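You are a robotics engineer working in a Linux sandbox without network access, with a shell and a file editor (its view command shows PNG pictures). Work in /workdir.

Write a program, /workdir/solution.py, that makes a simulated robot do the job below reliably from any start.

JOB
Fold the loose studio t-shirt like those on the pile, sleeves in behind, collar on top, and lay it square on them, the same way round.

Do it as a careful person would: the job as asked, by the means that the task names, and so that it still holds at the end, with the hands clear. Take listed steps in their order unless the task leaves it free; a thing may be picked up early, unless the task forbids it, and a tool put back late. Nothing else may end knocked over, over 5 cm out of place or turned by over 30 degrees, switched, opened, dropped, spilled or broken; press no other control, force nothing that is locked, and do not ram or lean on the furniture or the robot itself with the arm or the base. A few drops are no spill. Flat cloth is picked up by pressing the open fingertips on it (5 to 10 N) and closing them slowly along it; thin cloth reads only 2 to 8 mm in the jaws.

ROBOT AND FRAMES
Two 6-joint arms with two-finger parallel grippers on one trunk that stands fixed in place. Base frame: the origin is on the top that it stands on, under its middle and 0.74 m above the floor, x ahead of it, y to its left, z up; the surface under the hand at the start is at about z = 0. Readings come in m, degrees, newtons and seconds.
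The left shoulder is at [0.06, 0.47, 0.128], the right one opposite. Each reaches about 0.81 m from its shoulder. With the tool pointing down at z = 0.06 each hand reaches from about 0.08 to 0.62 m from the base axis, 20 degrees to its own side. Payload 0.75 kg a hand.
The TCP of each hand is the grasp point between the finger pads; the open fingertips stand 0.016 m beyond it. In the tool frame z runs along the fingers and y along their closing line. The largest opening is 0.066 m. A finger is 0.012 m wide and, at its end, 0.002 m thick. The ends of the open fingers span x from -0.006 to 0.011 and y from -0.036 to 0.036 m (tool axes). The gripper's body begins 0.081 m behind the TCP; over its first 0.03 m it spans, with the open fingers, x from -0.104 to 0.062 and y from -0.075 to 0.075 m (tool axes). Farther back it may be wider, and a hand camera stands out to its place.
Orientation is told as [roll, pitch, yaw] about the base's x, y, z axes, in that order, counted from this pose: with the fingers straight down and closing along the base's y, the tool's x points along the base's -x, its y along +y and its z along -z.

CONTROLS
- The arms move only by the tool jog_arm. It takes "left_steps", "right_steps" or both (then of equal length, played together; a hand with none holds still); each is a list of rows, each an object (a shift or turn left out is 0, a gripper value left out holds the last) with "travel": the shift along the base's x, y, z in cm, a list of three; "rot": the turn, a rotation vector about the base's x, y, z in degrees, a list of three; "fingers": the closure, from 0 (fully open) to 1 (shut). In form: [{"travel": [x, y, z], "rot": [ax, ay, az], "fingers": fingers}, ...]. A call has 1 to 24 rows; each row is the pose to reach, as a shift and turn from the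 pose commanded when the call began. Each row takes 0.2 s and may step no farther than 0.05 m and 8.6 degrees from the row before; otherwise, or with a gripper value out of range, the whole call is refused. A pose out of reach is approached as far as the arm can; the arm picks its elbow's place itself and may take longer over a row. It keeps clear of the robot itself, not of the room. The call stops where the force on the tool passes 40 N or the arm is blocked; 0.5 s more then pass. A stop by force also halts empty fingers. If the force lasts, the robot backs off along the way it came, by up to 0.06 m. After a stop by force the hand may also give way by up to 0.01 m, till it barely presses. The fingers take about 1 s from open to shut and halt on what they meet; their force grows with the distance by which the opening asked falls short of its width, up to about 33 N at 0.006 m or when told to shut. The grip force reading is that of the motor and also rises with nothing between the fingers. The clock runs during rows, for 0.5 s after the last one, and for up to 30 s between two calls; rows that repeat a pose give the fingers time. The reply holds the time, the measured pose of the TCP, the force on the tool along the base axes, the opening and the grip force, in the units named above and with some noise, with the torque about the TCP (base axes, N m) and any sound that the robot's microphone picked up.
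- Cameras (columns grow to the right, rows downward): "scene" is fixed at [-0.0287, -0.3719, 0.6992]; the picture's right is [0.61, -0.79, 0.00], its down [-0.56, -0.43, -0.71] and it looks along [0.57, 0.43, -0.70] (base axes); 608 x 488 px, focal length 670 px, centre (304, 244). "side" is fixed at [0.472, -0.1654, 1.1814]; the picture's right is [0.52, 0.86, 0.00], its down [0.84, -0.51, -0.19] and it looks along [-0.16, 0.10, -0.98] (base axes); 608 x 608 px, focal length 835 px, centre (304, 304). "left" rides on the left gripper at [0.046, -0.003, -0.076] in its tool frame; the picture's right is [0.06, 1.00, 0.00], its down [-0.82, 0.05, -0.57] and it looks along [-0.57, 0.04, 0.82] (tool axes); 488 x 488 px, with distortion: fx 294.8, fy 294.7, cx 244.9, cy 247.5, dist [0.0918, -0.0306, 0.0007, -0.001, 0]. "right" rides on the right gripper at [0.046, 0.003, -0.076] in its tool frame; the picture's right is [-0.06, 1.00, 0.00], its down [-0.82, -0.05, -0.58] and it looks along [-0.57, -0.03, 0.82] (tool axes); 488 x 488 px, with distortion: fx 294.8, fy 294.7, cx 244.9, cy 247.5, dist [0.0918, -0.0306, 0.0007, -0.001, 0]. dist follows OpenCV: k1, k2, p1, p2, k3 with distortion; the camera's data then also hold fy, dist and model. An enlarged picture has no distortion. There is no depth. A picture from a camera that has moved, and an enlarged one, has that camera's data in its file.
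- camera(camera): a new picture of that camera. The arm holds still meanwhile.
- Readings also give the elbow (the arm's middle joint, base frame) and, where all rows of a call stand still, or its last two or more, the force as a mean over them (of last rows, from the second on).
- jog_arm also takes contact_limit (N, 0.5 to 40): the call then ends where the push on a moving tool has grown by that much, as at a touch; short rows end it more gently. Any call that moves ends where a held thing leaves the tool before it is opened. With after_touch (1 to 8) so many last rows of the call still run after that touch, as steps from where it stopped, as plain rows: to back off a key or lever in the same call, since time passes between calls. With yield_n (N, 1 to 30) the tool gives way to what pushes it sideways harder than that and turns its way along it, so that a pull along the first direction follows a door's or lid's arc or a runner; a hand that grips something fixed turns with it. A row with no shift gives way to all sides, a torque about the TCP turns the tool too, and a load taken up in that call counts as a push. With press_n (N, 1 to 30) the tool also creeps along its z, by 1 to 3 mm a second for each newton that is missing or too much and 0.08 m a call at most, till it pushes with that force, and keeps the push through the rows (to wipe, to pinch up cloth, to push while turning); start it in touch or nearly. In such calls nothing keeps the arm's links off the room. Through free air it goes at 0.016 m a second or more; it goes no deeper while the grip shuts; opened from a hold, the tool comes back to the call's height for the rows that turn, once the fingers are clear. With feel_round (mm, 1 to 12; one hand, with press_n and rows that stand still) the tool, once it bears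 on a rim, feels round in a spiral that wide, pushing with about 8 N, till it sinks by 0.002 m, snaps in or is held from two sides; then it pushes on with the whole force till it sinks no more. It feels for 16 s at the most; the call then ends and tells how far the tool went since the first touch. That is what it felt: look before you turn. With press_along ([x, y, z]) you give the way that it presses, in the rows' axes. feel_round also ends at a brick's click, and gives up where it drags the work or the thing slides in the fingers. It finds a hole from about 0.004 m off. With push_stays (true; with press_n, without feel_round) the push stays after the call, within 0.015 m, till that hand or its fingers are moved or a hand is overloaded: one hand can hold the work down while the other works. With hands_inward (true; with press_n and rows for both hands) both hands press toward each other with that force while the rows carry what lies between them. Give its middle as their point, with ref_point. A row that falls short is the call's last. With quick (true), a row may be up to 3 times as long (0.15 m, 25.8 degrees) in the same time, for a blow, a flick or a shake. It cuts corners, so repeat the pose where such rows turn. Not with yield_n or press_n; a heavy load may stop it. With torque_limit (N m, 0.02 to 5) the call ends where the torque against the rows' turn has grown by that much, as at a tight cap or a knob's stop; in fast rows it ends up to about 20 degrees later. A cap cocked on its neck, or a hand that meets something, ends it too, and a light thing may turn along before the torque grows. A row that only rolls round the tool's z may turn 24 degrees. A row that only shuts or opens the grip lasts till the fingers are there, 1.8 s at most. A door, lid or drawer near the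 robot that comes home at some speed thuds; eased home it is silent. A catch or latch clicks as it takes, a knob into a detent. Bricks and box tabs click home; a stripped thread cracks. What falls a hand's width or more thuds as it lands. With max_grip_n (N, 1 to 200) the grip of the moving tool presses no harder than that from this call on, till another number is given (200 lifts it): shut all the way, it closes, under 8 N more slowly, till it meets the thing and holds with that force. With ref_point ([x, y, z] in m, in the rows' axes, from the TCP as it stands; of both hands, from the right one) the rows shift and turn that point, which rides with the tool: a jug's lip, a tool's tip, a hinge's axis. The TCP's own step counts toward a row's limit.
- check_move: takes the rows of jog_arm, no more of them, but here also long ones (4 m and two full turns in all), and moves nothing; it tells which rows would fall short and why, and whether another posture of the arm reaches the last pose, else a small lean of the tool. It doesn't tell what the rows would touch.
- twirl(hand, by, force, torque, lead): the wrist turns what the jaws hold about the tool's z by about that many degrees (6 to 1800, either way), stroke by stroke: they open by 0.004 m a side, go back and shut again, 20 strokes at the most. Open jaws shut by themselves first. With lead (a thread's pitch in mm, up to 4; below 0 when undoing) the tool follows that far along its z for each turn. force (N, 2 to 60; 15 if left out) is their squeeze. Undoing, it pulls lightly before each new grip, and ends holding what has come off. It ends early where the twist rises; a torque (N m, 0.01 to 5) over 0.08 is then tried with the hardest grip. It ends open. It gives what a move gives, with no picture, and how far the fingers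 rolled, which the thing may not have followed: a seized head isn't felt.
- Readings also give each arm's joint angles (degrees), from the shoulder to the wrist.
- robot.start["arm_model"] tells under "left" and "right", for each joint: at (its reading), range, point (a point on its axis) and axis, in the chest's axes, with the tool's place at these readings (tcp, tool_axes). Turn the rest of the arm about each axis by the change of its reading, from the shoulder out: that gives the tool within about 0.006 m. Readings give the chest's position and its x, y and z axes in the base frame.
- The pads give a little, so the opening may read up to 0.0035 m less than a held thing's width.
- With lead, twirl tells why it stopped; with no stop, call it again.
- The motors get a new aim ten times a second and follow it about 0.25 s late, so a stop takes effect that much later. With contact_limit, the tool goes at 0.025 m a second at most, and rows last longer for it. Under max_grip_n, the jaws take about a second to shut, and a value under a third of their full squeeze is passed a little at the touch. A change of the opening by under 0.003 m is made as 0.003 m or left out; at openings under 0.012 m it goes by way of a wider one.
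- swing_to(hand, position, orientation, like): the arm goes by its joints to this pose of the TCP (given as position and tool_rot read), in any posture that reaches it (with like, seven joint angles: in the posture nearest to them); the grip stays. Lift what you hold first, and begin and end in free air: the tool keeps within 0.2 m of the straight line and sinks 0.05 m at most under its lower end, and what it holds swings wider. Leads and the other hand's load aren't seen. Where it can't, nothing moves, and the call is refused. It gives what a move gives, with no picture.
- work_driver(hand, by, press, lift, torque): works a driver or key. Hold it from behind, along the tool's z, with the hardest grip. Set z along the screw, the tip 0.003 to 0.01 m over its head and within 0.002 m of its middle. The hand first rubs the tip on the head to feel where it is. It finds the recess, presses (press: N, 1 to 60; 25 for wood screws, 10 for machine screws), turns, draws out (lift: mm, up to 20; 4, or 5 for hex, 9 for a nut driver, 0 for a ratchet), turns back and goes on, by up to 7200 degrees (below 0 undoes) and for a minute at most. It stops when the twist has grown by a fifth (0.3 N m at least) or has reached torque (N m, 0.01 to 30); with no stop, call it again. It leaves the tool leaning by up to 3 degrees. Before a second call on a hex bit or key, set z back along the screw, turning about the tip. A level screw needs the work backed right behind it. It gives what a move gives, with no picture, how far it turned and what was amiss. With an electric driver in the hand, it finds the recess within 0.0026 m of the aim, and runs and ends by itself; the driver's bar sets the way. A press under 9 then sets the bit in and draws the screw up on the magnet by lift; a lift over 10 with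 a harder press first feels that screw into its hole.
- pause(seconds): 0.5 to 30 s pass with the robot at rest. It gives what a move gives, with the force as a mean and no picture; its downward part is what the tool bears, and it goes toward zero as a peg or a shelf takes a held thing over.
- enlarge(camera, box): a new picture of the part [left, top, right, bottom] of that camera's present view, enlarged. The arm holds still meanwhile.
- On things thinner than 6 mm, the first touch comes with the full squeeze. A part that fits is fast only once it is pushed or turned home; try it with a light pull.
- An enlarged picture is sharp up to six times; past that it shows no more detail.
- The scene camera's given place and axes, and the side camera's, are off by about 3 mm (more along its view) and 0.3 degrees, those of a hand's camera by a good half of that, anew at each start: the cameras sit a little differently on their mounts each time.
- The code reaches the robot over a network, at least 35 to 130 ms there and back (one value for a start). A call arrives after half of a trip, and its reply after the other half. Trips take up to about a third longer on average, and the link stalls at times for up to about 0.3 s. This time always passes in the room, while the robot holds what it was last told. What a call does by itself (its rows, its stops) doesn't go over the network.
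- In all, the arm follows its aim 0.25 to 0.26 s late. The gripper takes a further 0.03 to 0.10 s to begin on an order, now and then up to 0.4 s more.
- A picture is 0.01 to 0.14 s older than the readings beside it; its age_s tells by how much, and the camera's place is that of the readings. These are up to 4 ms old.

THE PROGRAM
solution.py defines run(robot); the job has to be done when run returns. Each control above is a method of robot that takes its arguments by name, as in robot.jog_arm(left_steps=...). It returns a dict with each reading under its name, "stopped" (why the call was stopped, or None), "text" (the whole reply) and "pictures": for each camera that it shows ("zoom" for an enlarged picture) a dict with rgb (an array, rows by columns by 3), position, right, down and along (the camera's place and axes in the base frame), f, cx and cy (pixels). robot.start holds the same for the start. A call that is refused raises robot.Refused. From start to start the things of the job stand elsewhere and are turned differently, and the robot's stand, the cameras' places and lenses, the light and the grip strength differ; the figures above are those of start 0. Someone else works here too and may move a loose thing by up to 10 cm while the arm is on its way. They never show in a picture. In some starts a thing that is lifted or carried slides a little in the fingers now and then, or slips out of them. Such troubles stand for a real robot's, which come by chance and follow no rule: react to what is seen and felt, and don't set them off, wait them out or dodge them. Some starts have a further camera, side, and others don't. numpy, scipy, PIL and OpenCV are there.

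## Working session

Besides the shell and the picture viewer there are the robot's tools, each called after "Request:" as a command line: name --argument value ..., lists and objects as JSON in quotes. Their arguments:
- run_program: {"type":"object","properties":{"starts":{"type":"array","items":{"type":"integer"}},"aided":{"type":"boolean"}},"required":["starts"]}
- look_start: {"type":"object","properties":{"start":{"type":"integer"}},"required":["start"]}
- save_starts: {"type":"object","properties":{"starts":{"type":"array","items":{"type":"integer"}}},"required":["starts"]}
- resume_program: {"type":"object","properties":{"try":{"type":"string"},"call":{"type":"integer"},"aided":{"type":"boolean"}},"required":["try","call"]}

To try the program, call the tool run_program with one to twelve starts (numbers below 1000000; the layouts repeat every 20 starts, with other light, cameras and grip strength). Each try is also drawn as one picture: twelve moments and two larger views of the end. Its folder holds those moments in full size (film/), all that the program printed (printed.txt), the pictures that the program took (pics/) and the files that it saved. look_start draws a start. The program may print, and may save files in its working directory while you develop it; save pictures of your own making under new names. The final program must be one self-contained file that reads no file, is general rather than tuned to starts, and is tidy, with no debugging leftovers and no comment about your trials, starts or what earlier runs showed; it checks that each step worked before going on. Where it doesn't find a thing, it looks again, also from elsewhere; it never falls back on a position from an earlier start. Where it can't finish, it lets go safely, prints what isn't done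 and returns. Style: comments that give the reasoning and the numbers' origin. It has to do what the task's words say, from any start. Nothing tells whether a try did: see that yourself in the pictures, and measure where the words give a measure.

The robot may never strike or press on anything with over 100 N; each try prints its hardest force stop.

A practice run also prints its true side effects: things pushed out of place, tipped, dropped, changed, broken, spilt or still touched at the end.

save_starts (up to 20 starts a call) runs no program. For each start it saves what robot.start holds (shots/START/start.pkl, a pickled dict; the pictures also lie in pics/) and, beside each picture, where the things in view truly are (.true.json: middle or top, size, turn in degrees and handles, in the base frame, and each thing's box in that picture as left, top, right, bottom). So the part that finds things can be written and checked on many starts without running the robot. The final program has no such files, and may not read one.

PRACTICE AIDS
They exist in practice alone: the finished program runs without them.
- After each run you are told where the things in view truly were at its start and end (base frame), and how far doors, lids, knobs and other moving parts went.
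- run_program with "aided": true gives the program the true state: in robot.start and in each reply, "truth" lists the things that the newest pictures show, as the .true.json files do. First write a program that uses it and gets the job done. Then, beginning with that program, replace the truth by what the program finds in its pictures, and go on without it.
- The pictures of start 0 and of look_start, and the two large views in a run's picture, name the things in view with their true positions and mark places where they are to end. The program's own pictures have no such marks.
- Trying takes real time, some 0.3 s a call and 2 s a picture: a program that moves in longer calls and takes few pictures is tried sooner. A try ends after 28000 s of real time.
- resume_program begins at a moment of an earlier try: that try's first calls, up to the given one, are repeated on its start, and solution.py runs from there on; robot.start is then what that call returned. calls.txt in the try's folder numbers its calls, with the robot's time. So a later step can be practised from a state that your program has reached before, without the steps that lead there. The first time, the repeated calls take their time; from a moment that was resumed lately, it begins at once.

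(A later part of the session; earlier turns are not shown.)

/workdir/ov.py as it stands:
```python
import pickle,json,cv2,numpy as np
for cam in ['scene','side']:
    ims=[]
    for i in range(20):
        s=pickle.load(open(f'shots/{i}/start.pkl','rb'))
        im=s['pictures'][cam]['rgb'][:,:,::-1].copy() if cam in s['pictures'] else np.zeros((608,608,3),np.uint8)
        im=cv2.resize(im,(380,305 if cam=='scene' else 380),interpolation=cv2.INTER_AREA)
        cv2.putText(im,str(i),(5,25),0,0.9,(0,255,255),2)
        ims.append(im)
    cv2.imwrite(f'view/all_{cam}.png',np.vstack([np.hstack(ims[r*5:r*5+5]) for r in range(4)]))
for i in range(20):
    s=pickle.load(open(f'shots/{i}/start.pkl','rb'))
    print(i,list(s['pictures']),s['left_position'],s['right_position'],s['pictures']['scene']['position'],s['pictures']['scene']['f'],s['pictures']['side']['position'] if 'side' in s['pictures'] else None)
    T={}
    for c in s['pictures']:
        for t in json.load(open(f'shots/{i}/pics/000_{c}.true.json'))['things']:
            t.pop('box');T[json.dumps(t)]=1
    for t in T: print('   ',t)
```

```bash
cd /workdir/dev; cat m1.py
```

```text
import cv2
import numpy as np
from scipy import ndimage, optimize
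from scipy.spatial.transform import Rotation

HANDS = ('left', 'right')
SIDE = {'left': 1, 'right': -1}
UP = np.array([0.0, 0.0, 1.0])


class Trouble(Exception):
    """A step went wrong; the text says how."""


# ---------------------------------------------------------------- geometry


def unit(a):
    return a / np.linalg.norm(a)


def axes(heading):
    """Level unit vectors along a heading (degrees from base x) and to its left."""
    c, s = np.cos(np.radians(heading)), np.sin(np.radians(heading))
    return np.array([c, s, 0.0]), np.array([-s, c, 0.0])


def heading_of(a):
    return np.degrees(np.arctan2(a[1], a[0]))


def wrap(angle):
    return (angle + 180) % 360 - 180


def turn(vector):
    """Rotation matrix of a rotation vector in degrees."""
    return cv2.Rodrigues(np.radians(np.asarray(vector, float)))[0]


def turn_between(a, b):
    """Rotation vector (degrees, base axes) that takes orientation a to b."""
    return Rotation.from_matrix(b @ a.T).as_rotvec(degrees=True)


FINGERS_DOWN = np.diag([-1.0, 1.0, -1.0])


def tool(heading, lean=0.0):
    """Tool that closes across the heading, its fingers leaning along it."""
    return turn(-lean * axes(heading)[1]) @ turn(heading * UP) @ FINGERS_DOWN


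def between(start, goal, step):
    """Even steps from start to goal ({hand: (position, rot)}), none over step (m) or a row's turn."""
    spins = {h: turn_between(start[h][1], goal[h][1]) for h in goal}
    count = max(max(np.linalg.norm(goal[h][0] - start[h][0]) / step, np.linalg.norm(spins[h]) / 8.3) for h in goal)
    count = max(1, int(np.ceil(count)))
    for k in np.arange(1, count + 1) / count:
        yield {h: (start[h][0] + k * (goal[h][0] - start[h][0]), turn(k * spins[h]) @ start[h][1]) for h in goal}


# -------------------------------------------------------------------- arms

TIP = 0.016        # fingertips beyond the TCP
OPEN = 0.066       # widest opening
EMPTY = 0.0012     # jaws that read less hold no cloth


class Arm:
    """Kinematics of one arm, and where its soft joints come to rest."""

    # Measured on this type of arm: a joint trails its command by so many degrees in the direction of
    # travel (friction), and sags by so many degrees for each metre of the levers named in trail().
    FRICTION = np.array([0.14, 1.07, 0.32, 0.2, 0.1, 0.0])
    SAG = (-5.2, 6.6, -1.2, 4.3)

    def __init__(self, model, chest):
        self.joints = [j for j, a in enumerate(model['axis']) if np.any(a)]
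        self.zero = np.array(model['at'])[self.joints]
        self.axis = [unit(np.array(model['axis'][j])) for j in self.joints]
        self.point = np.array(model['point'])[self.joints] + chest
        self.tcp = np.array(model['tcp']) + chest
        self.axes = np.array(model['tool_axes']).T
        self.shoulder, elbow, wrist = self.point[[1, 2, 4]]
        self.upper, self.fore, self.hand = (
            np.linalg.norm(d) for d in (elbow - self.shoulder, wrist - elbow, self.tcp - wrist))

    def chain(self, q):
        """TCP, tool axes and the joints' points and axes at joint angles q."""
        rot, shift, points, dirs = np.eye(3), np.zeros(3), [], []
        for axis, point, angle in zip(self.axis, self.point, q - self.zero):
            points.append(rot @ point + shift)
            dirs.append(rot @ axis)
            step = turn(axis * angle)
            shift, rot = rot @ (point - step @ point) + shift, rot @ step
        return rot @ self.tcp + shift, rot @ self.axes, np.array(points), np.array(dirs)

    def misread(self, q, bias):
        """(spin, shift) that take places on the hand as read to the true ones, the joints being off by bias."""
        read, true = self.chain(q), self.chain(q + bias)
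        spin = true[1] @ read[1].T
        return spin, true[0] - spin @ read[0]

    def follow(self, q, tcp, rot):
        """Joint angles for a pose near that of q (damped Newton steps)."""
        for _ in range(3):
            p, r, points, dirs = self.chain(q)
            jac = np.hstack([np.cross(dirs, p - points), dirs]).T
            miss = np.r_[tcp - p, np.radians(turn_between(r, rot))]
            q = q + np.degrees(np.linalg.solve(jac.T @ jac + 1e-4 * np.eye(6), jac.T @ miss))
        return q

    def trail(self, q, drift):
        """Command minus resting place of the TCP; drift is each joint's last direction (-1 to 1)."""
        p, _, points, dirs = self.chain(q)

        def lever(joint, load):
            return np.cross(load - points[joint], UP) @ dirs[joint]
        angles = self.FRICTION * drift
        angles[1] += self.SAG[0] * lever(1, points[2]) + self.SAG[1] * lever(1, points[4])
        angles[2] += self.SAG[2] * lever(2, points[4])
        angles[4] += self.SAG[3] * lever(4, p)
        return np.radians(angles) @ np.cross(dirs, p - points)

    def slack(self, tip, rot):
        """How far (about m) a fingertip pose lies inside the comfortable reach; below 0 it is outside."""
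        wrist = tip - (TIP + self.hand) * rot[:, 2] - self.shoulder
        dist, out = np.linalg.norm(wrist), np.hypot(*wrist[:2])
        spare = self.upper + self.fore - 0.026 - dist      # keep the elbow off its stretched pose
        if spare < -0.02 or dist < 0.1:
            return min(spare, dist - 0.2)
        rise = np.arctan2(wrist[2], out) + np.arccos(
            (self.upper ** 2 + dist ** 2 - self.fore ** 2) / (2 * self.upper * dist))
        elbow = self.upper * np.r_[np.cos(rise) * wrist[:2] / out, np.sin(rise)]
        bend = np.degrees(np.arccos(np.clip(unit(wrist - elbow) @ rot[:, 2], -1, 1)))
        # The wrist bends to 126 degrees and the upper arm sinks to about 10 above level. It must not
        # lean back past upright either: a wall may stand right behind the shoulder.
        return min(spare, (115 - bend) * 0.003, (np.degrees(rise) - 13) * 0.005, (92 - np.degrees(rise)) * 0.004)

    def eased(self, tip, rot):
        """rot, leaned from or toward the shoulder as little as the reach needs."""
        across = axes(heading_of(tip - self.shoulder))[1]
        tries = []
        for lean in sorted(range(-40, 71, 2), key=abs):
            tries.append(turn(-lean * across) @ rot)
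            if self.slack(tip, tries[-1]) >= 0:
                return tries[-1]
        return max(tries, key=lambda r: self.slack(tip, r))

    def grip(self, tip, heading):
        """(heading, lean) of a tool in reach of tip whose fingertips both meet the top, near (heading, 0)."""
        def cost(choice):
            rot = tool(*choice)
            slack = min(self.slack(tip + z * UP, rot) for z in (0, 0.03))
            wrist = tip - (TIP + self.hand) * rot[:, 2]
            cramped = max(0, 0.17 - np.hypot(*wrist[:2]))       # by the trunk
            sprawl = max(0, choice[1] - 32)                     # the forearm would come near the other hand
            return 2 * abs(choice[0] - heading) + abs(choice[1]) + 20 * sprawl + 1e4 * max(0, -slack) + 1e3 * cramped
        return min(((heading + s, l) for s in range(-60, 61, 5) for l in range(-12, 45, 4)), key=cost)

    def lookout(self, target, distance):
        """Fingertip pose from which the hand's camera sees target, as nearly from above as can be."""
        def pose(choice):
            heading = heading_of(target - self.shoulder) + choice[0]
            rot = tool(heading, choice[1])
            # The part of the picture that the fingers leave free lies about 16 degrees ahead of them.
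            sight = turn(-16 * axes(heading)[1]) @ rot[:, 2]
            return target - distance * sight - rot @ [0.046, 0, -0.076 - TIP], rot

        def cost(choice):
            tip, rot = pose(choice)
            trunk = min(np.hypot(*p[:2]) for p in (tip, tip + rot @ [0.06, 0, -0.12]))
            cramped = max(0, 0.005 - self.slack(tip, rot)) + max(0, 0.17 - trunk)
            return abs(choice[1] + 16) + 0.1 * abs(choice[0]) + 1e4 * cramped
        swings = np.sign(self.shoulder[1]) * np.arange(-30, 91, 15)      # toward the working heading, straight ahead
        return pose(min(((s, l) for s in swings for l in range(-25, 41, 5)), key=cost))


class Hands:
    """Moves the fingertips through given poses, making up for the joints' softness and bias."""

    def __init__(self, robot):
        self.robot, self.reading = robot, robot.start
        chest = np.array(robot.start['chest position'])
        self.arm = {h: Arm(robot.start['arm_model'][h], chest) for h in HANDS}
        self.bias = {h: np.zeros(6) for h in HANDS}        # true minus read joint angles
        self.sent = {h: self.read(h) for h in HANDS}       # the commanded pose
        self.drift = {h: np.zeros(6) for h in HANDS}
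        self.offset = {}                                   # what Arm.trail leaves unexplained
        self.holding = set()
        self.learn(HANDS)

    def read(self, hand):
        rot = Rotation.from_euler('xyz', self.reading[hand + '_tool_rot'], degrees=True).as_matrix()
        return np.array(self.reading[hand + '_position'], float), rot @ FINGERS_DOWN

    def angles(self, hand):
        return np.array(self.reading[hand + '_joint angles'], float)[self.arm[hand].joints]

    def width(self, hand):
        return self.reading[hand + '_grip_width']

    def pose(self, hand):
        """True place of the TCP, and the tool's axes as commanded."""
        spin, shift = self.arm[hand].misread(self.angles(hand), self.bias[hand])
        return spin @ self.read(hand)[0] + shift, spin @ self.sent[hand][1]

    def tip(self, hand):
        tcp, rot = self.pose(hand)
        return tcp + TIP * rot[:, 2], rot

    def learn(self, hands):
        for h in hands:
            self.offset[h] = self.sent[h][0] - self.read(h)[0] - self.arm[h].trail(self.angles(h), self.drift[h])

    def send(self, rows, **options):
        """Run rows, each {hand: (tcp, rot, opening or None)} as read. Gives how many of them ran."""
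        hands = list(rows[0])
        for first in range(0, len(rows), 24):
            part = rows[first:first + 24]
            steps = {h + '_steps': [
                {'travel': ((p - self.sent[h][0]) * 100).tolist(), 'rot': turn_between(self.sent[h][1], r).tolist(),
                 **({} if gap is None else {'fingers': float(np.clip(1 - gap / OPEN, 0, 1))})}
                for p, r, gap in (row[h] for row in part)] for h in hands}
            self.reading = self.robot.jog_arm(**steps, **options)
            if self.reading['stopped'] or 'out of reach' in self.reading['text']:
                for h in hands:
                    self.sent[h], self.offset[h] = self.read(h), np.zeros(3)
                return first + int(np.argmin(
                    [sum(np.linalg.norm(row[h][0] - self.sent[h][0]) for h in hands) for row in part]))
            self.sent.update({h: part[-1][h][:2] for h in hands})
        return len(rows)

    def plan(self, ways, step, gap):
        """Rows through ways, and for each row the number of the way that it leads to."""
        now = {h: self.tip(h) for h in ways[0]}
        q = {h: self.arm[h].follow(self.angles(h), *self.pose(h)) for h in now}
        last = {h: self.sent[h] for h in now}
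        rows, leads_to = [], []
        for number, way in enumerate(ways):
            goal = {h: (tip, self.arm[h].eased(tip, rot)) for h, (tip, rot) in way.items()}
            for poses in between(now, goal, step):
                aim = {}
                for h, (tip, rot) in poses.items():
                    arm = self.arm[h]
                    r = arm.eased(tip, rot)
                    p = tip - TIP * r[:, 2]
                    before, q[h] = q[h], arm.follow(q[h], p, r)
                    self.drift[h] = np.clip(self.drift[h] + (q[h] - before) / 0.3, -1, 1)
                    spin, shift = arm.misread(q[h] - self.bias[h], self.bias[h])
                    aim[h] = (spin.T @ (p - shift) + arm.trail(q[h], self.drift[h]) + self.offset[h], spin.T @ r)
                for row in between(last, aim, 0.049):
                    rows.append({h: (*row[h], gap) for h in row})
                    leads_to.append(number)
                last = aim
            now = goal
        return rows, leads_to

    def move(self, *ways, step=0.03, gap=None, free=True):
        """Go through ways, each {hand: (fingertip, rot)}, in rows of about step (m).

        free says that the hands end in free air, so that their miss can be learned from.
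        """
        for _ in range(3):
            rows, leads_to = self.plan(ways, step, gap)
            ran = self.send(rows)
            for h in self.holding:
                if self.width(h) < EMPTY:
                    raise Trouble(f'the cloth slipped from the {h} hand')
            if ran == len(rows):
                if free:
                    self.learn(ways[0])
                return
            if 'force' in (self.reading['stopped'] or ''):
                raise Trouble('a hand met something')
            ways = ways[leads_to[ran]:]
            if len(ways) == 1 and all(np.linalg.norm(self.tip(h)[0] - p) < 0.012 for h, (p, _) in ways[0].items()):
                return
        raise Trouble('a pose is out of reach')

    def fingers(self, hands, *gaps, **options):
        self.send([{h: (*self.sent[h], gap) for h in hands} for gap in gaps], **options)

    def pinch(self, grips, gap, force):
        """From above grips, press the open fingertips on the cloth and close them along it."""
        self.move({h: (p + 0.04 * UP, r) for h, (p, r) in grips.items()}, step=0.04, gap=gap)
        self.move({h: (p + 0.012 * UP, r) for h, (p, r) in grips.items()}, free=False)
        press = dict(press_n=force, press_along=[0, 0, -1])
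        self.fingers(grips, *[gap] * 5, **press)
        self.fingers(grips, *np.arange(gap - 0.012, 0.012, -0.012), 0, **press)
        self.fingers(grips, 0)
        self.learn(grips)
        self.holding = set(grips)
        return min(self.width(h) for h in grips)

    def release(self, gap):
        hands, self.holding = sorted(self.holding), set()
        if hands:
            self.fingers(hands, gap)
```

```bash
cd /workdir/dev; cat p1.py
```

```text
# ---------------------------------------------------------------- pictures


class Shape:
    """Outline of a garment, symmetric about its length.

    half: its left half as (along, across) in mm about its middle, the collar ahead;
    levels: heights (m) at which its edge runs; give: share by which its size may differ.
    """

    def __init__(self, half, levels, give):
        corners = np.vstack([half, (np.array(half) * [1, -1])[::-1]])
        self.size, self.levels, self.give = np.ptp(corners, axis=0) / 1000, levels, give
        mask = np.zeros((1000, 1000), np.uint8)
        cv2.fillPoly(mask, [np.round((corners[:, ::-1] + 500) * 16).astype(np.int32)], 1, shift=4)
        depth = ndimage.distance_transform_edt
        self.field = np.where(mask, 1 - depth(mask), depth(1 - mask)) / 1000


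# Measured in pictures from above. The strip is the flat shirt with its sides folded away.
COLLAR = [(187.5, 63.5), (199.5, 50), (191.5, 39.5), (185.5, 14.5), (185.5, 0)]
FLAT = Shape([(-199.5, 0), (-199.5, 150), (30.5, 151), (32.5, 155), (18.5, 187), (99.5, 238), (113.5, 221.5),
              (154.5, 144.5)] + COLLAR, [0.002], 0.003)
STRIP = Shape([(-199.5, 0), (-199.5, 83), (178, 83)] + COLLAR, [0.003, 0.012], 0.1)
FOLDED = [(-93, 0), (-91, 60), (-83, 80), (-70, 83), (64, 87), (76, 78), (93, 50), (91, 0)]
PACKET = Shape(FOLDED, [0.007, 0.02], 0.15)
PILE = Shape(FOLDED, [0.008, 0.02, 0.032], 0.01)
PILE_TOP = 0.041   # two shirts of 0.02 m
PLACED = Shape(FOLDED, [PILE_TOP + z for z in PACKET.levels], 0.05)


class Piece:
    """A shape laid on the top: its middle, the heading of its collar, and its size."""

    def __init__(self, shape, values):
        self.shape, self.values = shape, np.array(values, float)
        x, y, self.heading, self.length, self.width = values
        self.centre = np.array([x, y, 0.0])
        self.along, self.across = axes(self.heading)

    def at(self, along, across, z=0.0):
        return self.centre + along * self.along + across * self.across + z * UP

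    def local(self, points):
        return (points - self.centre) @ np.array([self.along, self.across]).T

    def distance(self, points):
        """Of points from the outline; above 0 outside."""
        cells = self.local(points) * self.shape.size / [self.length, self.width] * 1000 + 500
        return ndimage.map_coordinates(self.shape.field, cells.T, order=1, mode='nearest')

    def passing(self, place, rays):
        """How far outside the piece rays from place pass."""
        return np.min([self.distance(meet(place, rays, z)) for z in self.shape.levels], 0)


def meet(place, rays, z):
    """Where rays from place meet the level z."""
    return place + rays * ((z - place[2]) / np.minimum(rays[:, 2:], -0.01))


class View:
    """One picture: what is cloth in it, and rays (camera axes) to the cloth's edge and to its printed dots."""

    def __init__(self, camera, picture, angles):
        self.camera, self.angles = camera, angles
        self.place = np.array(picture['position'], float)
        self.axes = np.array([picture[k] for k in ('right', 'down', 'along')], float).T
        self.lens = np.array([[picture['f'], 0, picture['cx'] - 0.5],
                              [0, picture.get('fy', picture['f']), picture['cy'] - 0.5], [0, 0, 1]])
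        self.dist = np.array(picture.get('dist', np.zeros(5)), float)
        smooth = cv2.GaussianBlur(picture['rgb'].astype(np.float32), (0, 0), 1.0)
        # White balance on the brightest third of the picture that is not cloth: the top and the walls.
        light = np.where(smooth[..., 2] > 1.35 * smooth[..., 0], 0, smooth.sum(2))
        colour = smooth / np.median(smooth[light >= np.percentile(light[light > 0], 60)], axis=0)
        red, blue = colour[..., 0], colour[..., 2]
        # Relative to that white the cloth has red 0.4 and blue 0.85; the robot stays under 0.4 in all.
        cloth = (blue - red > 0.16) & (blue > 1.35 * red)
        dark = (colour.max(2) < 0.42) & (blue - red < 0.1)
        hidden = ndimage.binary_dilation(dark, np.ones((9, 9)), border_value=1)
        patches = cv2.findContours(cloth.astype(np.uint8), cv2.RETR_EXTERNAL, cv2.CHAIN_APPROX_NONE)[0]
        patches = [c for c in patches if cv2.contourArea(c) > 150]
        filled = cv2.drawContours(np.zeros(cloth.shape, np.uint8), patches, -1, 1, -1)
        self.evidence = np.where(hidden, 0, 2.0 * filled - 1)      # 1 cloth, -1 bare, 0 not seen
        edge = np.vstack([np.zeros((0, 2), int)] + [c[::6, 0] for c in patches])
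        self.edge = self.rays(edge[~hidden[edge[:, 1], edge[:, 0]]])
        self.dots = self.rays(np.argwhere((filled > 0) & ~hidden & (red > blue) & (red > 0.5))[:, ::-1])

    def rays(self, pixels):
        flat = cv2.undistortPoints(pixels[:, None].astype(float), self.lens, self.dist)[:, 0] if len(pixels) else pixels
        return np.c_[flat, np.ones(len(flat))]

    def sample(self, points):
        """The evidence at points given in the camera's axes."""
        ahead = points[:, 2] > 0.7 * np.hypot(points[:, 0], points[:, 1])    # the lens model holds no wider
        values = np.zeros(len(points))
        if ahead.any():
            pixels = cv2.projectPoints(points[ahead], np.zeros(3), np.zeros(3), self.lens, self.dist)[0][:, 0]
            values[ahead] = ndimage.map_coordinates(self.evidence, pixels.T[::-1], order=0)
        return values


def grid(x_range, y_range, cell):
    x, y = np.meshgrid(np.arange(*x_range, cell), np.arange(*y_range, cell), indexing='ij')
    return np.stack([x, y, 0 * x], -1)


class Eyes:
    """Finds garments in pictures, and from the flat shirt's outline how far off the cameras are."""

    # Spread of a camera's errors: turn (degrees) and shift (m) on its mount, then the joints' bias.
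    FIXED = np.array([0.3] * 3 + [0.003] * 3)
    CARRIED = np.array([0.2] * 3 + [0.002] * 3 + [1.2, 1.2, 2.0, 3.5, 2.5, 3.5])
    PLAY = 0.4     # degrees by which a hand's camera differs from one posture to the next

    def __init__(self, robot, hands):
        self.robot, self.hands = robot, hands
        self.spread = {c: self.CARRIED if c in HANDS else self.FIXED for c in robot.start['pictures']}
        self.error = {c: 0 * s for c, s in self.spread.items()}
        self.fixed = [c for c in self.spread if c not in HANDS]
        self.rest = {h: hands.angles(h) for h in HANDS}

    def view(self, camera, reply):
        return View(camera, reply['pictures'][camera], self.hands.angles(camera) if camera in HANDS else None)

    def look(self, *cameras):
        return [self.view(c, self.robot.camera(camera=c)) for c in cameras]

    def stand(self, view, error=None):
        """True place and axes of a view's camera."""
        error = self.error[view.camera] if error is None else error
        place, frame = view.place + view.axes @ error[3:6], view.axes @ turn(error[:3])
        if view.camera in HANDS:
            spin, shift = self.hands.arm[view.camera].misread(view.angles, error[6:])
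            place, frame = spin @ place + shift, spin @ frame
        return place, frame

    def misses(self, view, pieces, error=None):
        """For each of the pieces, how far outside it the edge seen in a view runs."""
        place, frame = self.stand(view, error)
        return np.array([p.passing(place, view.edge @ frame.T) for p in pieces])

    def search(self, shape, views, headings, others=()):
        """The place that suits shape best anywhere on the top, or None if none shows a quarter of it."""
        cell, reach = 0.006, shape.size.max() * 0.6 + 0.03
        top = grid((-0.3, 1.0), (-0.8, 0.8), cell)
        points = top.reshape(-1, 3)
        seen = np.zeros(len(points))
        for view in views:
            place, frame = self.stand(view)
            seen += view.sample((points + shape.levels[-1] * UP - place) @ frame)
        for other in others:
            seen[other.distance(points) < 0.01] = 0
        seen = np.sign(seen).reshape(top.shape[:2]).astype(np.float32)
        patch = grid((-reach, reach), (-reach, reach), cell)
        best, found = 0.25, None
        for heading in headings:
            # Cloth counts for it inside the outline, and against it in a rim of 0.025 m around.
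            d = Piece(shape, [0, 0, heading, *shape.size]).distance(patch.reshape(-1, 3)).reshape(patch.shape[:2])
            weights = ((d < 0) * 1.0 - ((d >= 0) & (d < 0.025))).astype(np.float32)
            scores = cv2.matchTemplate(seen, weights, cv2.TM_CCORR) / np.abs(weights).sum()
            if scores.max() > best:
                corner = top[np.unravel_index(scores.argmax(), scores.shape)]
                best, found = scores.max(), Piece(shape, [*(corner[:2] + reach), heading, *shape.size])
        return found

    def fit(self, views, pieces, others=(), cameras=(), doubt=(0.05, 0.05, 20)):
        """pieces, moved so that they give the edges seen; the cameras named are set right too.

        Edges nearer to one of the others are left out. doubt is how far off the pieces' x, y and heading may be.
        """
        own = [self.misses(v, [*pieces, *others]).argmin(0) < len(pieces) for v in views]
        spread = [np.r_[doubt, p.shape.give * p.shape.size] for p in pieces]
        spread += [self.spread[c] for c in cameras]
        spread += [np.full(2, self.PLAY if v.camera in HANDS else 0) for v in views]
        cuts = np.cumsum([len(s) for s in spread])

        def unpack(x):
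            parts = iter(np.split(x * np.concatenate(spread), cuts))
            moved = [Piece(p.shape, p.values + next(parts)) for p in pieces]
            errors = {**self.error, **{c: next(parts) for c in cameras}}
            return moved, errors, [np.r_[errors[v.camera][:2] + next(parts), errors[v.camera][2:]] for v in views]

        def residuals(x, scale):
            moved, errors, per_view = unpack(x)
            d = np.concatenate([self.misses(v, moved, e).min(0)[mine] for v, e, mine in zip(views, per_view, own)])
            # The joints' biases largely cancel at the TCP, which is off by some 0.005 m only.
            tips = [self.hands.arm[h].chain(q + errors[h][6:])[0] - self.hands.arm[h].chain(q)[0]
                    for h, q in self.rest.items() if h in cameras]
            # An edge is good to about 0.003 m; what lies much farther off than scale is something else.
            return np.r_[d / np.sqrt(1 + (d / scale) ** 2) / 0.003, np.ravel(tips) / 0.005, x]
        x = np.concatenate([np.zeros(5 * len(pieces))] + [self.error[c] / self.spread[c] for c in cameras]
                           + [np.zeros(2 * len(views))])
        for scale in (0.03, 0.008):
            # The unknowns are shifted from zero so that the solver's relative steps have a useful size.
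            x = optimize.least_squares(lambda y: residuals(y - 100, scale), x + 100, diff_step=1e-4,
                                       ftol=1e-4, max_nfev=30).x - 100
        pieces, self.error, _ = unpack(x)
        self.hands.bias = {h: self.error[h][6:] for h in HANDS}
        return pieces

    def printed(self, views, piece):
        """Middle of the printed dots on piece, from its own middle (base axes), or None if none show."""
        points = []
        for view in views:
            place, frame = self.stand(view)
            points.append(meet(place, view.dots @ frame.T, piece.shape.levels[-1]))
        points = np.vstack(points)
        points = points[piece.distance(points) < 0]
        return points.mean(0) - piece.centre if len(points) > 10 else None

    def outline(self, views, piece, others=()):
        """The edge seen around piece, as (along, across) from its middle."""
        points = []
        for view in views:
            place, frame = self.stand(view)
            d = self.misses(view, [piece, *others])
            own = view.edge[(d.argmin(0) == 0) & (d[0] < 0.1)]
            points.append(meet(place, own @ frame.T, np.mean(piece.shape.levels)))
        return piece.local(np.vstack(points))

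    def aim(self, view, piece):
        """First guess at a wrist's bias: the one that lays the view's outline best on piece."""
        def cost(error):
            return np.minimum(np.abs(self.misses(view, [piece], error)), 0.04).sum()
        steps = range(-8, 9, 2)
        self.error[view.camera] = min((np.r_[np.zeros(9), a, b, c] for a in steps for b in steps for c in (-5, 0, 5)),
                                      key=cost)

    def agreement(self, views, piece, others=()):
        """Share of the outline seen around piece that runs within 0.012 m of it."""
        d = np.hstack([self.misses(v, [piece, *others]) for v in views])
        own = d[0][(d.argmin(0) == 0) & (d[0] < 0.1)]
        return np.mean(np.abs(own) < 0.012) if len(own) > 15 else 0.0

    def find(self, shape, views, headings, others=()):
        piece = self.search(shape, views, headings, others)
        return piece and self.fit(views, [piece], others)[0]
```

Request:
run_program --starts '[260,261,273,263,262,275,266,264,267,272,270,276]' --aided true

```text
start 260: the program ran to its end; ended at 117 s after 81 calls; force stops 0; side effects: none; picture: runs/022_start260/film.png
truly, at the start (base frame, m): blue studio t-shirt middle [0.431, -0.164, 0.002], its own corners (two of the hem, then the upper outer ends) [[0.192, -0.079, 0.002], [0.279, -0.367, 0.002], [0.595, -0.355, 0.003], [0.462, 0.086, 0.003]], the middle of its top edge [0.604, -0.112, 0.002], 100% lying open; folded blue t-shirt middle [0.231, 0.238, 0.03], turned -111.0 degrees; folded blue t-shirt middle [0.231, 0.229, 0.01], turned -114.0 degrees
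truly, at the end (base frame, m): blue studio t-shirt middle [0.221, 0.229, 0.053], its own corners (two of the hem, then the upper outer ends) [[0.327, 0.221, 0.042], [0.302, 0.169, 0.051], [0.287, 0.237, 0.06], [0.215, 0.186, 0.055]], the middle of its top edge [0.306, 0.19, 0.059], 27% lying open; folded blue t-shirt middle [0.231, 0.238, 0.03], turned -111.0 degrees; folded blue t-shirt middle [0.231, 0.229, 0.01], turned -114.0 degrees
1 105 1
pinch 0.0029 0.003
S 390 152
pinch 0.0065 0.0068
P 188 177
pinch 0.0084
true [-80  78][-99 -74][  69 -112][77 66] neck [ 87 -18] top [72] pile [0]

start 261: the program ran to its end; ended at 62 s after 56 calls; force stops 0; side effects: none; picture: runs/022_start261/film.png
truly, at the start (base frame, m): blue studio t-shirt middle [0.427, -0.1, 0.002], its own corners (two of the hem, then the upper outer ends) [[0.212, 0.036, 0.002], [0.233, -0.264, 0.003], [0.544, -0.322, 0.003], [0.512, 0.137, 0.003]], the middle of its top edge [0.607, -0.087, 0.002], 100% lying open; folded blue t-shirt middle [0.249, 0.219, 0.03], turned -107.0 degrees; folded blue t-shirt middle [0.249, 0.21, 0.01], turned -110.0 degrees
truly, at the end (base frame, m): blue studio t-shirt middle [0.338, -0.069, 0.007], its own corners (two of the hem, then the upper outer ends) [[0.135, -0.055, 0.005], [0.139, -0.064, 0.002], [0.425, 0.017, 0.002], [0.437, -0.12, 0.005]], the middle of its top edge [0.513, -0.075, 0.002], 47% lying open; folded blue t-shirt middle [0.249, 0.219, 0.03], turned -107.0 degrees; folded blue t-shirt middle [0.249, 0.21, 0.01], turned -110.0 degrees
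1 125 1
pinch 0.005 0.0043
S 382 144
S 384 144
S 385 144
Not done: the shirt could not be picked up for the last fold

start 273: the program ran to its end; ended at 141 s after 96 calls; force stops 0; side effects: none; picture: runs/022_start273/film.png
truly, at the start (base frame, m): blue studio t-shirt middle [0.398, -0.153, 0.002], its own corners (two of the hem, then the upper outer ends) [[0.187, -0.01, 0.002], [0.199, -0.311, 0.002], [0.507, -0.379, 0.003], [0.49, 0.081, 0.003]], the middle of its top edge [0.578, -0.146, 0.002], 100% lying open; folded blue t-shirt middle [0.223, 0.242, 0.03], turned -113.0 degrees; folded blue t-shirt middle [0.222, 0.233, 0.01], turned -116.0 degrees
truly, at the end (base frame, m): blue studio t-shirt middle [0.219, 0.242, 0.051], its own corners (two of the hem, then the upper outer ends) [[0.298, 0.273, 0.042], [0.247, 0.144, 0.048], [0.266, 0.221, 0.046], [0.255, 0.197, 0.056]], the middle of its top edge [0.32, 0.211, 0.044], 32% lying open; folded blue t-shirt middle [0.223, 0.242, 0.03], turned -113.0 degrees; folded blue t-shirt middle [0.222, 0.233, 0.01], turned -116.0 degrees
0.5 105 0
pinch 0.0031 0.004
S 384 159
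pinch 0.0066 0.0044
S 375 160
pinch 0.0053 0.0068
P 203 180
pinch 0.0088
true [-94  73][-99 -84][111 -62][78 92] neck [101   9] top [71] pile [0]

start 263: the program ran to its end; ended at 116 s after 79 calls; force stops 0; side effects: none; picture: runs/022_start263/film.png
truly, at the start (base frame, m): blue studio t-shirt middle [0.431, -0.099, 0.002], its own corners (two of the hem, then the upper outer ends) [[0.215, 0.037, 0.002], [0.237, -0.264, 0.002], [0.548, -0.321, 0.003], [0.515, 0.138, 0.003]], the middle of its top edge [0.61, -0.085, 0.002], 100% lying open; folded blue t-shirt middle [0.255, 0.233, 0.03], turned -102.0 degrees; folded blue t-shirt middle [0.257, 0.225, 0.01], turned -104.0 degrees
truly, at the end (base frame, m): blue studio t-shirt middle [0.25, 0.239, 0.054], its own corners (two of the hem, then the upper outer ends) [[0.319, 0.28, 0.042], [0.329, 0.178, 0.045], [0.279, 0.298, 0.058], [0.271, 0.19, 0.053]], the middle of its top edge [0.345, 0.204, 0.042], 26% lying open; folded blue t-shirt middle [0.255, 0.233, 0.03], turned -102.0 degrees; folded blue t-shirt middle [0.257, 0.225, 0.01], turned -104.0 degrees
0.5 125 1
pinch 0.0051 0.0039
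S 380 140
pinch 0.0062 0.0071
P 189 158
pinch 0.0106
true [-86  77][-95 -61][107 -58][83 74] neck [ 94 -10] top [81] pile [0]

start 262: the program ran to its end; ended at 121 s after 81 calls; force stops 0; side effects: none; picture: runs/022_start262/film.png
truly, at the start (base frame, m): blue studio t-shirt middle [0.302, -0.11, 0.002], its own corners (two of the hem, then the upper outer ends) [[0.106, 0.053, 0.002], [0.088, -0.248, 0.002], [0.388, -0.346, 0.003], [0.417, 0.113, 0.003]], the middle of its top edge [0.482, -0.121, 0.002], 100% lying open; folded blue t-shirt middle [0.308, 0.332, 0.03], turned -111.0 degrees; folded blue t-shirt middle [0.307, 0.323, 0.01], turned -113.0 degrees
truly, at the end (base frame, m): blue studio t-shirt middle [0.301, 0.331, 0.051], its own corners (two of the hem, then the upper outer ends) [[0.391, 0.338, 0.045], [0.332, 0.243, 0.051], [0.351, 0.261, 0.049], [0.351, 0.297, 0.047]], the middle of its top edge [0.405, 0.311, 0.041], 34% lying open; folded blue t-shirt middle [0.308, 0.332, 0.03], turned -111.0 degrees; folded blue t-shirt middle [0.307, 0.323, 0.01], turned -113.0 degrees
1 105 0
pinch 0.0029 0.0032
S 379 173
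pinch 0.0079 0.0061
P 193 205
pinch 0.0079
true [-87  94][-106  -79][  63 -128][104  64] neck [98 15] top [73] pile [0]

start 275: the program ran to its end; ended at 122 s after 81 calls; force stops 0; side effects: none; picture: runs/022_start275/film.png
truly, at the start (base frame, m): blue studio t-shirt middle [0.349, -0.095, 0.002], its own corners (two of the hem, then the upper outer ends) [[0.143, 0.054, 0.002], [0.145, -0.247, 0.002], [0.452, -0.324, 0.003], [0.448, 0.136, 0.003]], the middle of its top edge [0.529, -0.093, 0.002], 100% lying open; folded blue t-shirt middle [0.355, 0.353, 0.03], turned -117.0 degrees; folded blue t-shirt middle [0.352, 0.344, 0.01], turned -119.0 degrees
truly, at the end (base frame, m): blue studio t-shirt middle [0.341, 0.354, 0.053], its own corners (two of the hem, then the upper outer ends) [[0.441, 0.354, 0.045], [0.388, 0.255, 0.047], [0.353, 0.305, 0.049], [0.348, 0.305, 0.062]], the middle of its top edge [0.434, 0.313, 0.042], 28% lying open; folded blue t-shirt middle [0.355, 0.353, 0.03], turned -117.0 degrees; folded blue t-shirt middle [0.352, 0.344, 0.01], turned -119.0 degrees
0.5 105 0
pinch 0.0042 0.0049
S 386 151
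pinch 0.0065 0.0072
P 189 168
pinch 0.0084
true [-98  73][-93 -75][  60 -104][81 74] neck [89  0] top [77] pile [0]

start 266: the program ran to its end; ended at 127 s after 81 calls; force stops 0; side effects: none; picture: runs/022_start266/film.png
truly, at the start (base frame, m): blue studio t-shirt middle [0.32, -0.099, 0.002], its own corners (two of the hem, then the upper outer ends) [[0.107, 0.04, 0.002], [0.124, -0.261, 0.003], [0.434, -0.323, 0.003], [0.407, 0.137, 0.003]], the middle of its top edge [0.5, -0.088, 0.002], 100% lying open; folded blue t-shirt middle [0.148, 0.265, 0.03], turned -81.0 degrees; folded blue t-shirt middle [0.155, 0.263, 0.01], turned -84.0 degrees
truly, at the end (base frame, m): blue studio t-shirt middle [0.15, 0.26, 0.054], its own corners (two of the hem, then the upper outer ends) [[0.209, 0.304, 0.043], [0.214, 0.26, 0.046], [0.2, 0.296, 0.049], [0.216, 0.228, 0.061]], the middle of its top edge [0.252, 0.268, 0.032], 27% lying open; folded blue t-shirt middle [0.148, 0.265, 0.03], turned -81.0 degrees; folded blue t-shirt middle [0.155, 0.263, 0.01], turned -84.0 degrees
1 125 1
pinch 0.0046 0.0042
S 380 144
pinch 0.0065 0.0063
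P 194 167
pinch 0.0065
true [81 78][-89  64][-95 -70][103 -97] neck [103 -13] top [88] pile [0]

start 264: the program ran to its end; ended at 106 s after 81 calls; force stops 0; side effects: none; picture: runs/022_start264/film.png
truly, at the start (base frame, m): blue studio t-shirt middle [0.379, -0.144, 0.002], its own corners (two of the hem, then the upper outer ends) [[0.163, -0.008, 0.002], [0.185, -0.309, 0.002], [0.496, -0.366, 0.003], [0.463, 0.093, 0.003]], the middle of its top edge [0.558, -0.13, 0.002], 100% lying open; folded blue t-shirt middle [0.168, 0.162, 0.03], turned -70.0 degrees; folded blue t-shirt middle [0.175, 0.161, 0.01], turned -73.0 degrees
truly, at the end (base frame, m): blue studio t-shirt middle [0.161, 0.152, 0.053], its own corners (two of the hem, then the upper outer ends) [[0.213, 0.187, 0.042], [0.262, 0.088, 0.048], [0.226, 0.12, 0.048], [0.225, 0.15, 0.046]], the middle of its top edge [0.25, 0.185, 0.044], 30% lying open; folded blue t-shirt middle [0.168, 0.162, 0.03], turned -70.0 degrees; folded blue t-shirt middle [0.175, 0.161, 0.01], turned -73.0 degrees
1 105 0
pinch 0.0037 0.005
S 385 170
pinch 0.0077 0.0071
P 187 193
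pinch 0.0087
true [66 82][-80  90][-108  -78][  58 -112] neck [85 -6] top [75] pile [0]

start 267: the program ran to its end; ended at 152 s after 103 calls; force stops 0; side effects: none; picture: runs/022_start267/film.png
truly, at the start (base frame, m): blue studio t-shirt middle [0.412, -0.194, 0.002], its own corners (two of the hem, then the upper outer ends) [[0.19, -0.07, 0.002], [0.227, -0.369, 0.002], [0.54, -0.41, 0.003], [0.483, 0.046, 0.003]], the middle of its top edge [0.591, -0.172, 0.002], 100% lying open; folded blue t-shirt middle [0.419, 0.239, 0.03], turned -92.0 degrees; folded blue t-shirt middle [0.425, 0.232, 0.01], turned -95.0 degrees
truly, at the end (base frame, m): blue studio t-shirt middle [0.418, 0.237, 0.052], its own corners (two of the hem, then the upper outer ends) [[0.484, 0.339, 0.024], [0.5, 0.211, 0.047], [0.474, 0.267, 0.046], [0.443, 0.185, 0.056]], the middle of its top edge [0.516, 0.221, 0.042], 28% lying open; folded blue t-shirt middle [0.419, 0.239, 0.03], turned -92.0 degrees; folded blue t-shirt middle [0.425, 0.232, 0.01], turned -95.0 degrees
1 105 1
pinch 0.0018 0.0052
pinch 0.0025 0.0049
S 383 152
pinch 0.0064 0.0071
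P 181 180
pinch 0.0083
true [-82  71][-94 -70][ 93 -90][71 99] neck [ 98 -15] top [75] pile [0]

start 272: the program ran to its end; ended at 113 s after 79 calls; force stops 0; side effects: none; picture: runs/022_start272/film.png
truly, at the start (base frame, m): blue studio t-shirt middle [0.37, -0.194, 0.002], its own corners (two of the hem, then the upper outer ends) [[0.149, -0.068, 0.002], [0.183, -0.368, 0.002], [0.496, -0.411, 0.003], [0.444, 0.046, 0.003]], the middle of its top edge [0.549, -0.174, 0.002], 100% lying open; folded blue t-shirt middle [0.264, 0.213, 0.03], turned -59.0 degrees; folded blue t-shirt middle [0.271, 0.21, 0.01], turned -62.0 degrees
truly, at the end (base frame, m): blue studio t-shirt middle [0.258, 0.201, 0.052], its own corners (two of the hem, then the upper outer ends) [[0.257, 0.323, 0.033], [0.352, 0.205, 0.046], [0.275, 0.248, 0.046], [0.31, 0.16, 0.059]], the middle of its top edge [0.361, 0.235, 0.042], 31% lying open; folded blue t-shirt middle [0.264, 0.213, 0.03], turned -59.0 degrees; folded blue t-shirt middle [0.271, 0.21, 0.01], turned -62.0 degrees
1 125 1
pinch 0.0029 0.0032
S 380 155
pinch 0.0061 0.0076
P 186 183
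pinch 0.0077
true [ 56 104][-89  81][-100  -79][ 86 -92] neck [ 94 -31] top [73] pile [0]

start 270: the program ran to its end; ended at 148 s after 96 calls; force stops 0; side effects: none; picture: runs/022_start270/film.png
truly, at the start (base frame, m): blue studio t-shirt middle [0.42, -0.146, 0.002], its own corners (two of the hem, then the upper outer ends) [[0.193, -0.032, 0.002], [0.242, -0.328, 0.002], [0.557, -0.357, 0.003], [0.481, 0.097, 0.003]], the middle of its top edge [0.597, -0.116, 0.002], 100% lying open; folded blue t-shirt middle [0.24, 0.257, 0.03], turned -55.0 degrees; folded blue t-shirt middle [0.247, 0.251, 0.01], turned -58.0 degrees
truly, at the end (base frame, m): blue studio t-shirt middle [0.234, 0.26, 0.051], its own corners (two of the hem, then the upper outer ends) [[0.265, 0.366, 0.05], [0.334, 0.216, 0.044], [0.27, 0.277, 0.046], [0.29, 0.295, 0.046]], the middle of its top edge [0.312, 0.34, 0.039], 35% lying open; folded blue t-shirt middle [0.24, 0.257, 0.03], turned -55.0 degrees; folded blue t-shirt middle [0.247, 0.251, 0.01], turned -58.0 degrees
0.5 125 0
pinch 0.0046 0.0035
S 383 172
pinch 0.0051 0.0059
S 371 174
pinch 0.0051 0.0062
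P 197 195
pinch 0.0084
true [ 87 111][-84  92][-86 -88][ 84 -84] neck [107  27] top [78] pile [0]

start 276: the program ran to its end; ended at 118 s after 81 calls; force stops 0; side effects: none; picture: runs/022_start276/film.png
truly, at the start (base frame, m): blue studio t-shirt middle [0.35, -0.132, 0.002], its own corners (two of the hem, then the upper outer ends) [[0.133, 0.002, 0.002], [0.158, -0.298, 0.002], [0.469, -0.353, 0.003], [0.432, 0.106, 0.003]], the middle of its top edge [0.529, -0.117, 0.002], 100% lying open; folded blue t-shirt middle [0.325, 0.286, 0.03], turned -68.0 degrees; folded blue t-shirt middle [0.332, 0.287, 0.01], turned -70.0 degrees
truly, at the end (base frame, m): blue studio t-shirt middle [0.317, 0.294, 0.053], its own corners (two of the hem, then the upper outer ends) [[0.372, 0.368, 0.045], [0.41, 0.282, 0.045], [0.333, 0.344, 0.049], [0.374, 0.255, 0.059]], the middle of its top edge [0.417, 0.325, 0.042], 28% lying open; folded blue t-shirt middle [0.325, 0.286, 0.03], turned -68.0 degrees; folded blue t-shirt middle [0.332, 0.287, 0.01], turned -70.0 degrees
1 105 0
pinch 0.0046 0.0046
S 383 153
pinch 0.0062 0.0078
P 189 166
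pinch 0.0095
true [98 78][-83  91][-91 -65][ 91 -68] neck [100   2] top [73] pile [0]
```

```bash
cd /workdir/dev; cat ov.py; cat st.py; python3 st.py 022 2>/dev/null; python3 ov.py 022 260,273,263,262,275,266,264,267,272,270,276 0.15 left:-1:P 2>/dev/null
```

```text
# ov.py RUN starts half spec... ; spec = cam:k:(x,y,z|P|R) using the run's calibrated camera
import sys, os, importlib.util
from common import *
spec=importlib.util.spec_from_file_location('sol','/workdir/dev/_mp.py'); 
open('/workdir/dev/_mp.py','w').write(open('/workdir/dev/m1.py').read()+open('/workdir/dev/p1.py').read())
S=importlib.util.module_from_spec(spec); spec.loader.exec_module(S)
class Run:
    def __init__(s,pre,st):
        s.dir=f'/workdir/runs/{pre}_start{st}'; s.D=pickle.load(open(s.dir+'/dump.pkl','rb'))
        fs=[f for f in sorted(glob.glob(s.dir+'/pics/*.png')) if not os.path.basename(f).startswith('000')]
        for d,f in zip(s.D,fs): d['file']=f; assert d['camera'] in f
        class R: start=load(int(st)%20)[0]
        s.hands=S.Hands(R); s.eyes=S.Eyes(R,s.hands)
    def pick(s,cam,k):
        if k[0].isalpha():
            tag=k.rstrip('-0123456789'); k=k[len(tag):] or '0'
            return [d for d in s.D if d['camera']==cam and d.get('tag')==tag][int(k)]
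        return [d for d in s.D if d['camera']==cam][int(k)]
    def view(s,d):
        p=loadpic(d['file']); s.eyes.error=dict(d['error']); return S.View(d['camera'],p,d['angles'])
    def pic(s,d):
        p=loadpic(d['file']); v=S.View.__new__(S.View); v.camera=d['camera']; v.angles=d['angles']; v.place=p['position']; v.axes=np.array([p[k] for k in ('right','down','along')]).T
        pl,fr=s.eyes.stand(v,d['error'][d['camera']]); p.update(position=pl,right=fr[:,0],down=fr[:,1],along=fr[:,2]); return p
    def truth(s,d):
        sh=pl=None
        for e in s.D:
            for t in e['truth'] or []:
                if 'own_corners' in t: sh=t
                elif t.get('size',[0])[0]==0.18 and t['centre'][2]>0.02: pl=t
            if e is d: break
        return sh,pl
if __name__=='__main__':
  pre=sys.argv[1]; starts=sys.argv[2].split(','); half=float(sys.argv[3]); per=int(os.environ.get('PER',6)); n=int(os.environ.get('N',300)); blocks=[]
  RS={s:Run(pre,s) for s in starts}
  for b0 in range(0,len(starts),per):
    for sp in sys.argv[4:]:
      cam,k,where=sp.split(':'); row=[]
      for s in starts[b0:b0+per]:
        im=np.zeros((n,n,3),np.uint8)
        try:
            R=RS[s]; d=R.pick(cam,k); p=R.pic(d); yaw=0; sh,pl=R.truth(d)
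            if where=='P':
                pl=pl or load(int(s)%20)[2][-1]; c=np.array(pl['centre'][:2]); z=0.055; yaw=(pl['yaw']+180)%180-90
            elif where!='R': c=np.array([float(x) for x in where.split(',')]); z=c[2]; c=c[:2]
            if where=='R': im=cv2.resize(p['rgb'][:,:,::-1],(n,n),interpolation=cv2.INTER_AREA)
            else:
                t=np.radians(yaw); u=np.array([np.cos(t),np.sin(t)]); v=np.array([-u[1],u[0]])
                im=ortho(p,c,u,v,(-half,half),(-half,half),2*half/n,z)[:n,:n,::-1].copy()
            im=np.clip(im*(215/np.percentile(im,90)),0,255).astype(np.uint8)
            if where!='R':
                px=lambda q:(int(n/2-(np.array(q[:2])-c)@v*n/2/half),int(n/2-(np.array(q[:2])-c)@u*n/2/half))
                if where=='P': cv2.rectangle(im,px(c+0.0995*u+0.09*v),px(c-0.0995*u-0.09*v),(0,200,0),1)
                if sh:
                    for j,q in enumerate(sh['own_corners']): cv2.circle(im,px(q),3,[(0,0,255),(0,0,255),(0,255,255),(0,255,255)][j],1)
            var=open(R.dir+'/printed.txt').readline().strip()
            cv2.putText(im,s+' '+var[:12],(4,16),0,0.5,(0,0,255),1)
        except IndexError: pass
        row.append(im)
      while len(row)<per: row.append(row[0]*0)
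      blocks.append(np.hstack(row))
  cv2.imwrite('/workdir/view/m.png',np.vstack(blocks))
# widths of strip / packet / final from the outline, in the true frame
from ov import *
def pts(R,d,z,c,u,lim):
    v=R.view(d); pl,fr=R.eyes.stand(v); P=S.meet(pl,v.edge@fr.T,z)-c; w=np.array([-u[1],u[0],0]); Q=np.c_[P@u,P@w]
    return Q[(abs(Q[:,0])<lim)&(abs(Q[:,1])<0.135)]
def side(Q,a,b,s):
    m=Q[(Q[:,0]>a)&(Q[:,0]<b)&(Q[:,1]*s>0.03)]; return int(1000*np.median(m[:,1])) if len(m) else 0
import re
for f in sorted(glob.glob(f'/workdir/runs/{sys.argv[1]}_start*')):
    st=f.split('start')[-1]; R=Run(sys.argv[1],st); L=open(f+'/log.txt').read(); out=st+' '+L.split('\n')[0][:14].ljust(14)
    M=re.findall(r'\((\d+) (-?\d+)\) (-?[\d.]+) L (\d+) W (\d+) top (\d+) box (.*) own (.*) neck \[ *(-?\d+) +(-?\d+)\]',L)
    try:
        m=[x for x in M if int(x[3])>300 and int(x[4])<300][0]; c=np.array([int(m[0]),int(m[1]),0])/1000; u=S.axes(float(m[2]))[0]
        Q=pts(R,R.pick('right','strip0'),0.007,c,u,0.22)
        out+=' S '+' '.join('%d/%d'%(side(Q,a,a+0.05,1),side(Q,a,a+0.05,-1)) for a in (-0.18,-0.03,0.11))+' nk %3s top %s'%(m[9],m[5])
        m=[x for x in M if int(x[3])<300][0]; c=np.array([int(m[0]),int(m[1]),0])/1000; u=S.axes(float(m[2]))[0]
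        Q=pts(R,R.pick('right','packet0'),0.014,c,u,0.14); own=np.array(re.findall(r'-?\d+',m[7]),int)
        out+=' | P L%s '%m[3]+' '.join('%d/%d'%(side(Q,a,a+0.04,1),side(Q,a,a+0.04,-1)) for a in (-0.075,-0.02,0.035))+' nk %s %3s hem %d %d top %s'%(m[8],m[9],own[0],own[2],m[5])
        d=R.pick('left','inspect-1'); sh,pl=R.truth(d); c=np.array([*pl['centre'][:2],0]); u=S.axes((pl['yaw']+180)%180-90)[0]
        Q=pts(R,d,0.05,c,u,0.14); out+=' | F %d..%d %d..%d'%(*(1000*np.r_[Q[:,0].min(),Q[:,0].max(),Q[:,1].min(),Q[:,1].max()]),)
    except IndexError: pass
    print(out)
260 1 105 1        S 76/-84 69/-82 69/-77 nk  -5 top 21 | P L188 81/-84 94/-88 113/-93 nk 87  -5 hem 83 88 top 41 | F -110..99 -101..95
261 1 125 1        S 71/-77 67/-77 62/-72 nk -16 top 24
262 1 105 0        S 90/-81 88/-92 89/-85 nk  14 top 24 | P L193 95/-96 102/-101 107/-111 nk 103  23 hem 86 54 top 39 | F -108..100 -124..112
263 0.5 125 1      S 68/-74 66/-78 61/-68 nk -11 top 25 | P L189 74/-76 81/-79 83/-79 nk 96  -9 hem 88 82 top 39 | F -108..102 -86..95
264 1 105 0        S 87/-86 87/-87 85/-76 nk   6 top 26 | P L187 91/-88 96/-96 111/-109 nk 98   8 hem 83 82 top 40 | F -108..87 -110..99
266 1 125 1        S 68/-70 71/-78 71/-79 nk -13 top 23 | P L194 78/-77 83/-82 91/-88 nk 103  -5 hem 57 54 top 43 | F -116..105 -92..95
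267 1 105 1        S 74/-84 68/-80 62/-81 nk -12 top 23 | P L181 67/-85 86/-89 96/-92 nk 91  -7 hem 74 75 top 47 | F -97..104 -95..100
270 0.5 125 0      S 87/-88 86/-89 86/-85 nk  -4 top 26 | P L197 96/-95 97/-101 101/-94 nk 104   2 hem 84 30 top 47 | F -109..117 -107..120
272 1 125 1        S 78/-83 74/-81 69/-75 nk -13 top 23 | P L186 77/-88 94/-89 81/-94 nk 101 -28 hem 64 80 top 45 | F -114..96 -94..107
273 0.5 105 0      S 80/-83 78/-84 77/-69 nk -15 top 27 | P L203 85/-88 90/-92 91/-76 nk 106   3 hem 77 50 top 39 | F -110..118 -108..100
275 0.5 105 0      S 73/-86 70/-76 66/-60 nk -11 top 29 | P L189 81/-81 82/-85 84/-88 nk 93   3 hem 85 78 top 44 | F -111..94 -105..88
276 1 105 0        S 81/-78 74/-82 77/-73 nk  -1 top 25 | P L189 81/-78 84/-79 84/-80 nk 94  -4 hem 66 74 top 42 | F -97..105 -82..97
```

```bash
cd /workdir/runs/022_start261; grep -v '^t=' log.txt | cut -c1-250
```

```text
1 125 1
agree 1.00 ['left']
agree 1.00 ['right']
agree 1.00 ['left', 'right', 'scene', 'side', 'left']
shirt (422 -96) 4.5 L 398 W 475 top 8 box [108 226][-199  148][-202 -152][ 104 -234] own [-199  148][-202 -152][ 104 -234][108 226] neck [185  -5] [-0.3  0.2  0.1  0.   1.2  0.5] [-0.1 -0.3  0.6  0.3 -1.8 -1.8]
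agree 1.00 ['left']
pile (243 220) -17.0 L 186 W 173 err [-6  0] -0.0
grip [233 -35   2] 0 0
grip [575 -14   2] 30 32
agree 0.98 ['scene', 'side', 'left', 'right']
pinch 0.005 0.0043
   tips [ 2  0 -1] [4 3 4]
S 382 144
    (332 -63) 1.1 L 382 W 144 top 24 box [176  61][-195   68][-198  -75][197 -64] own [-197   12][-193    3][94 78][103 -59] neck [180 -16]
agree 0.40 ['scene', 'side', 'left', 'right']
S 384 144
    (334 -61) 1.4 L 384 W 144 top 24 box [174  59][-197   67][-200  -76][195 -67] own [-199   11][-195    2][93 76][101 -61] neck [178 -18]
agree 0.36 ['scene', 'side', 'left', 'right']
S 385 144
    (334 -62) 1.3 L 385 W 144 top 24 box [174  60][-197   67][-200  -76][195 -66] own [-199   11][-195    2][93 76][101 -61] neck [178 -18]
agree 0.41 ['scene', 'side', 'left', 'right']
```

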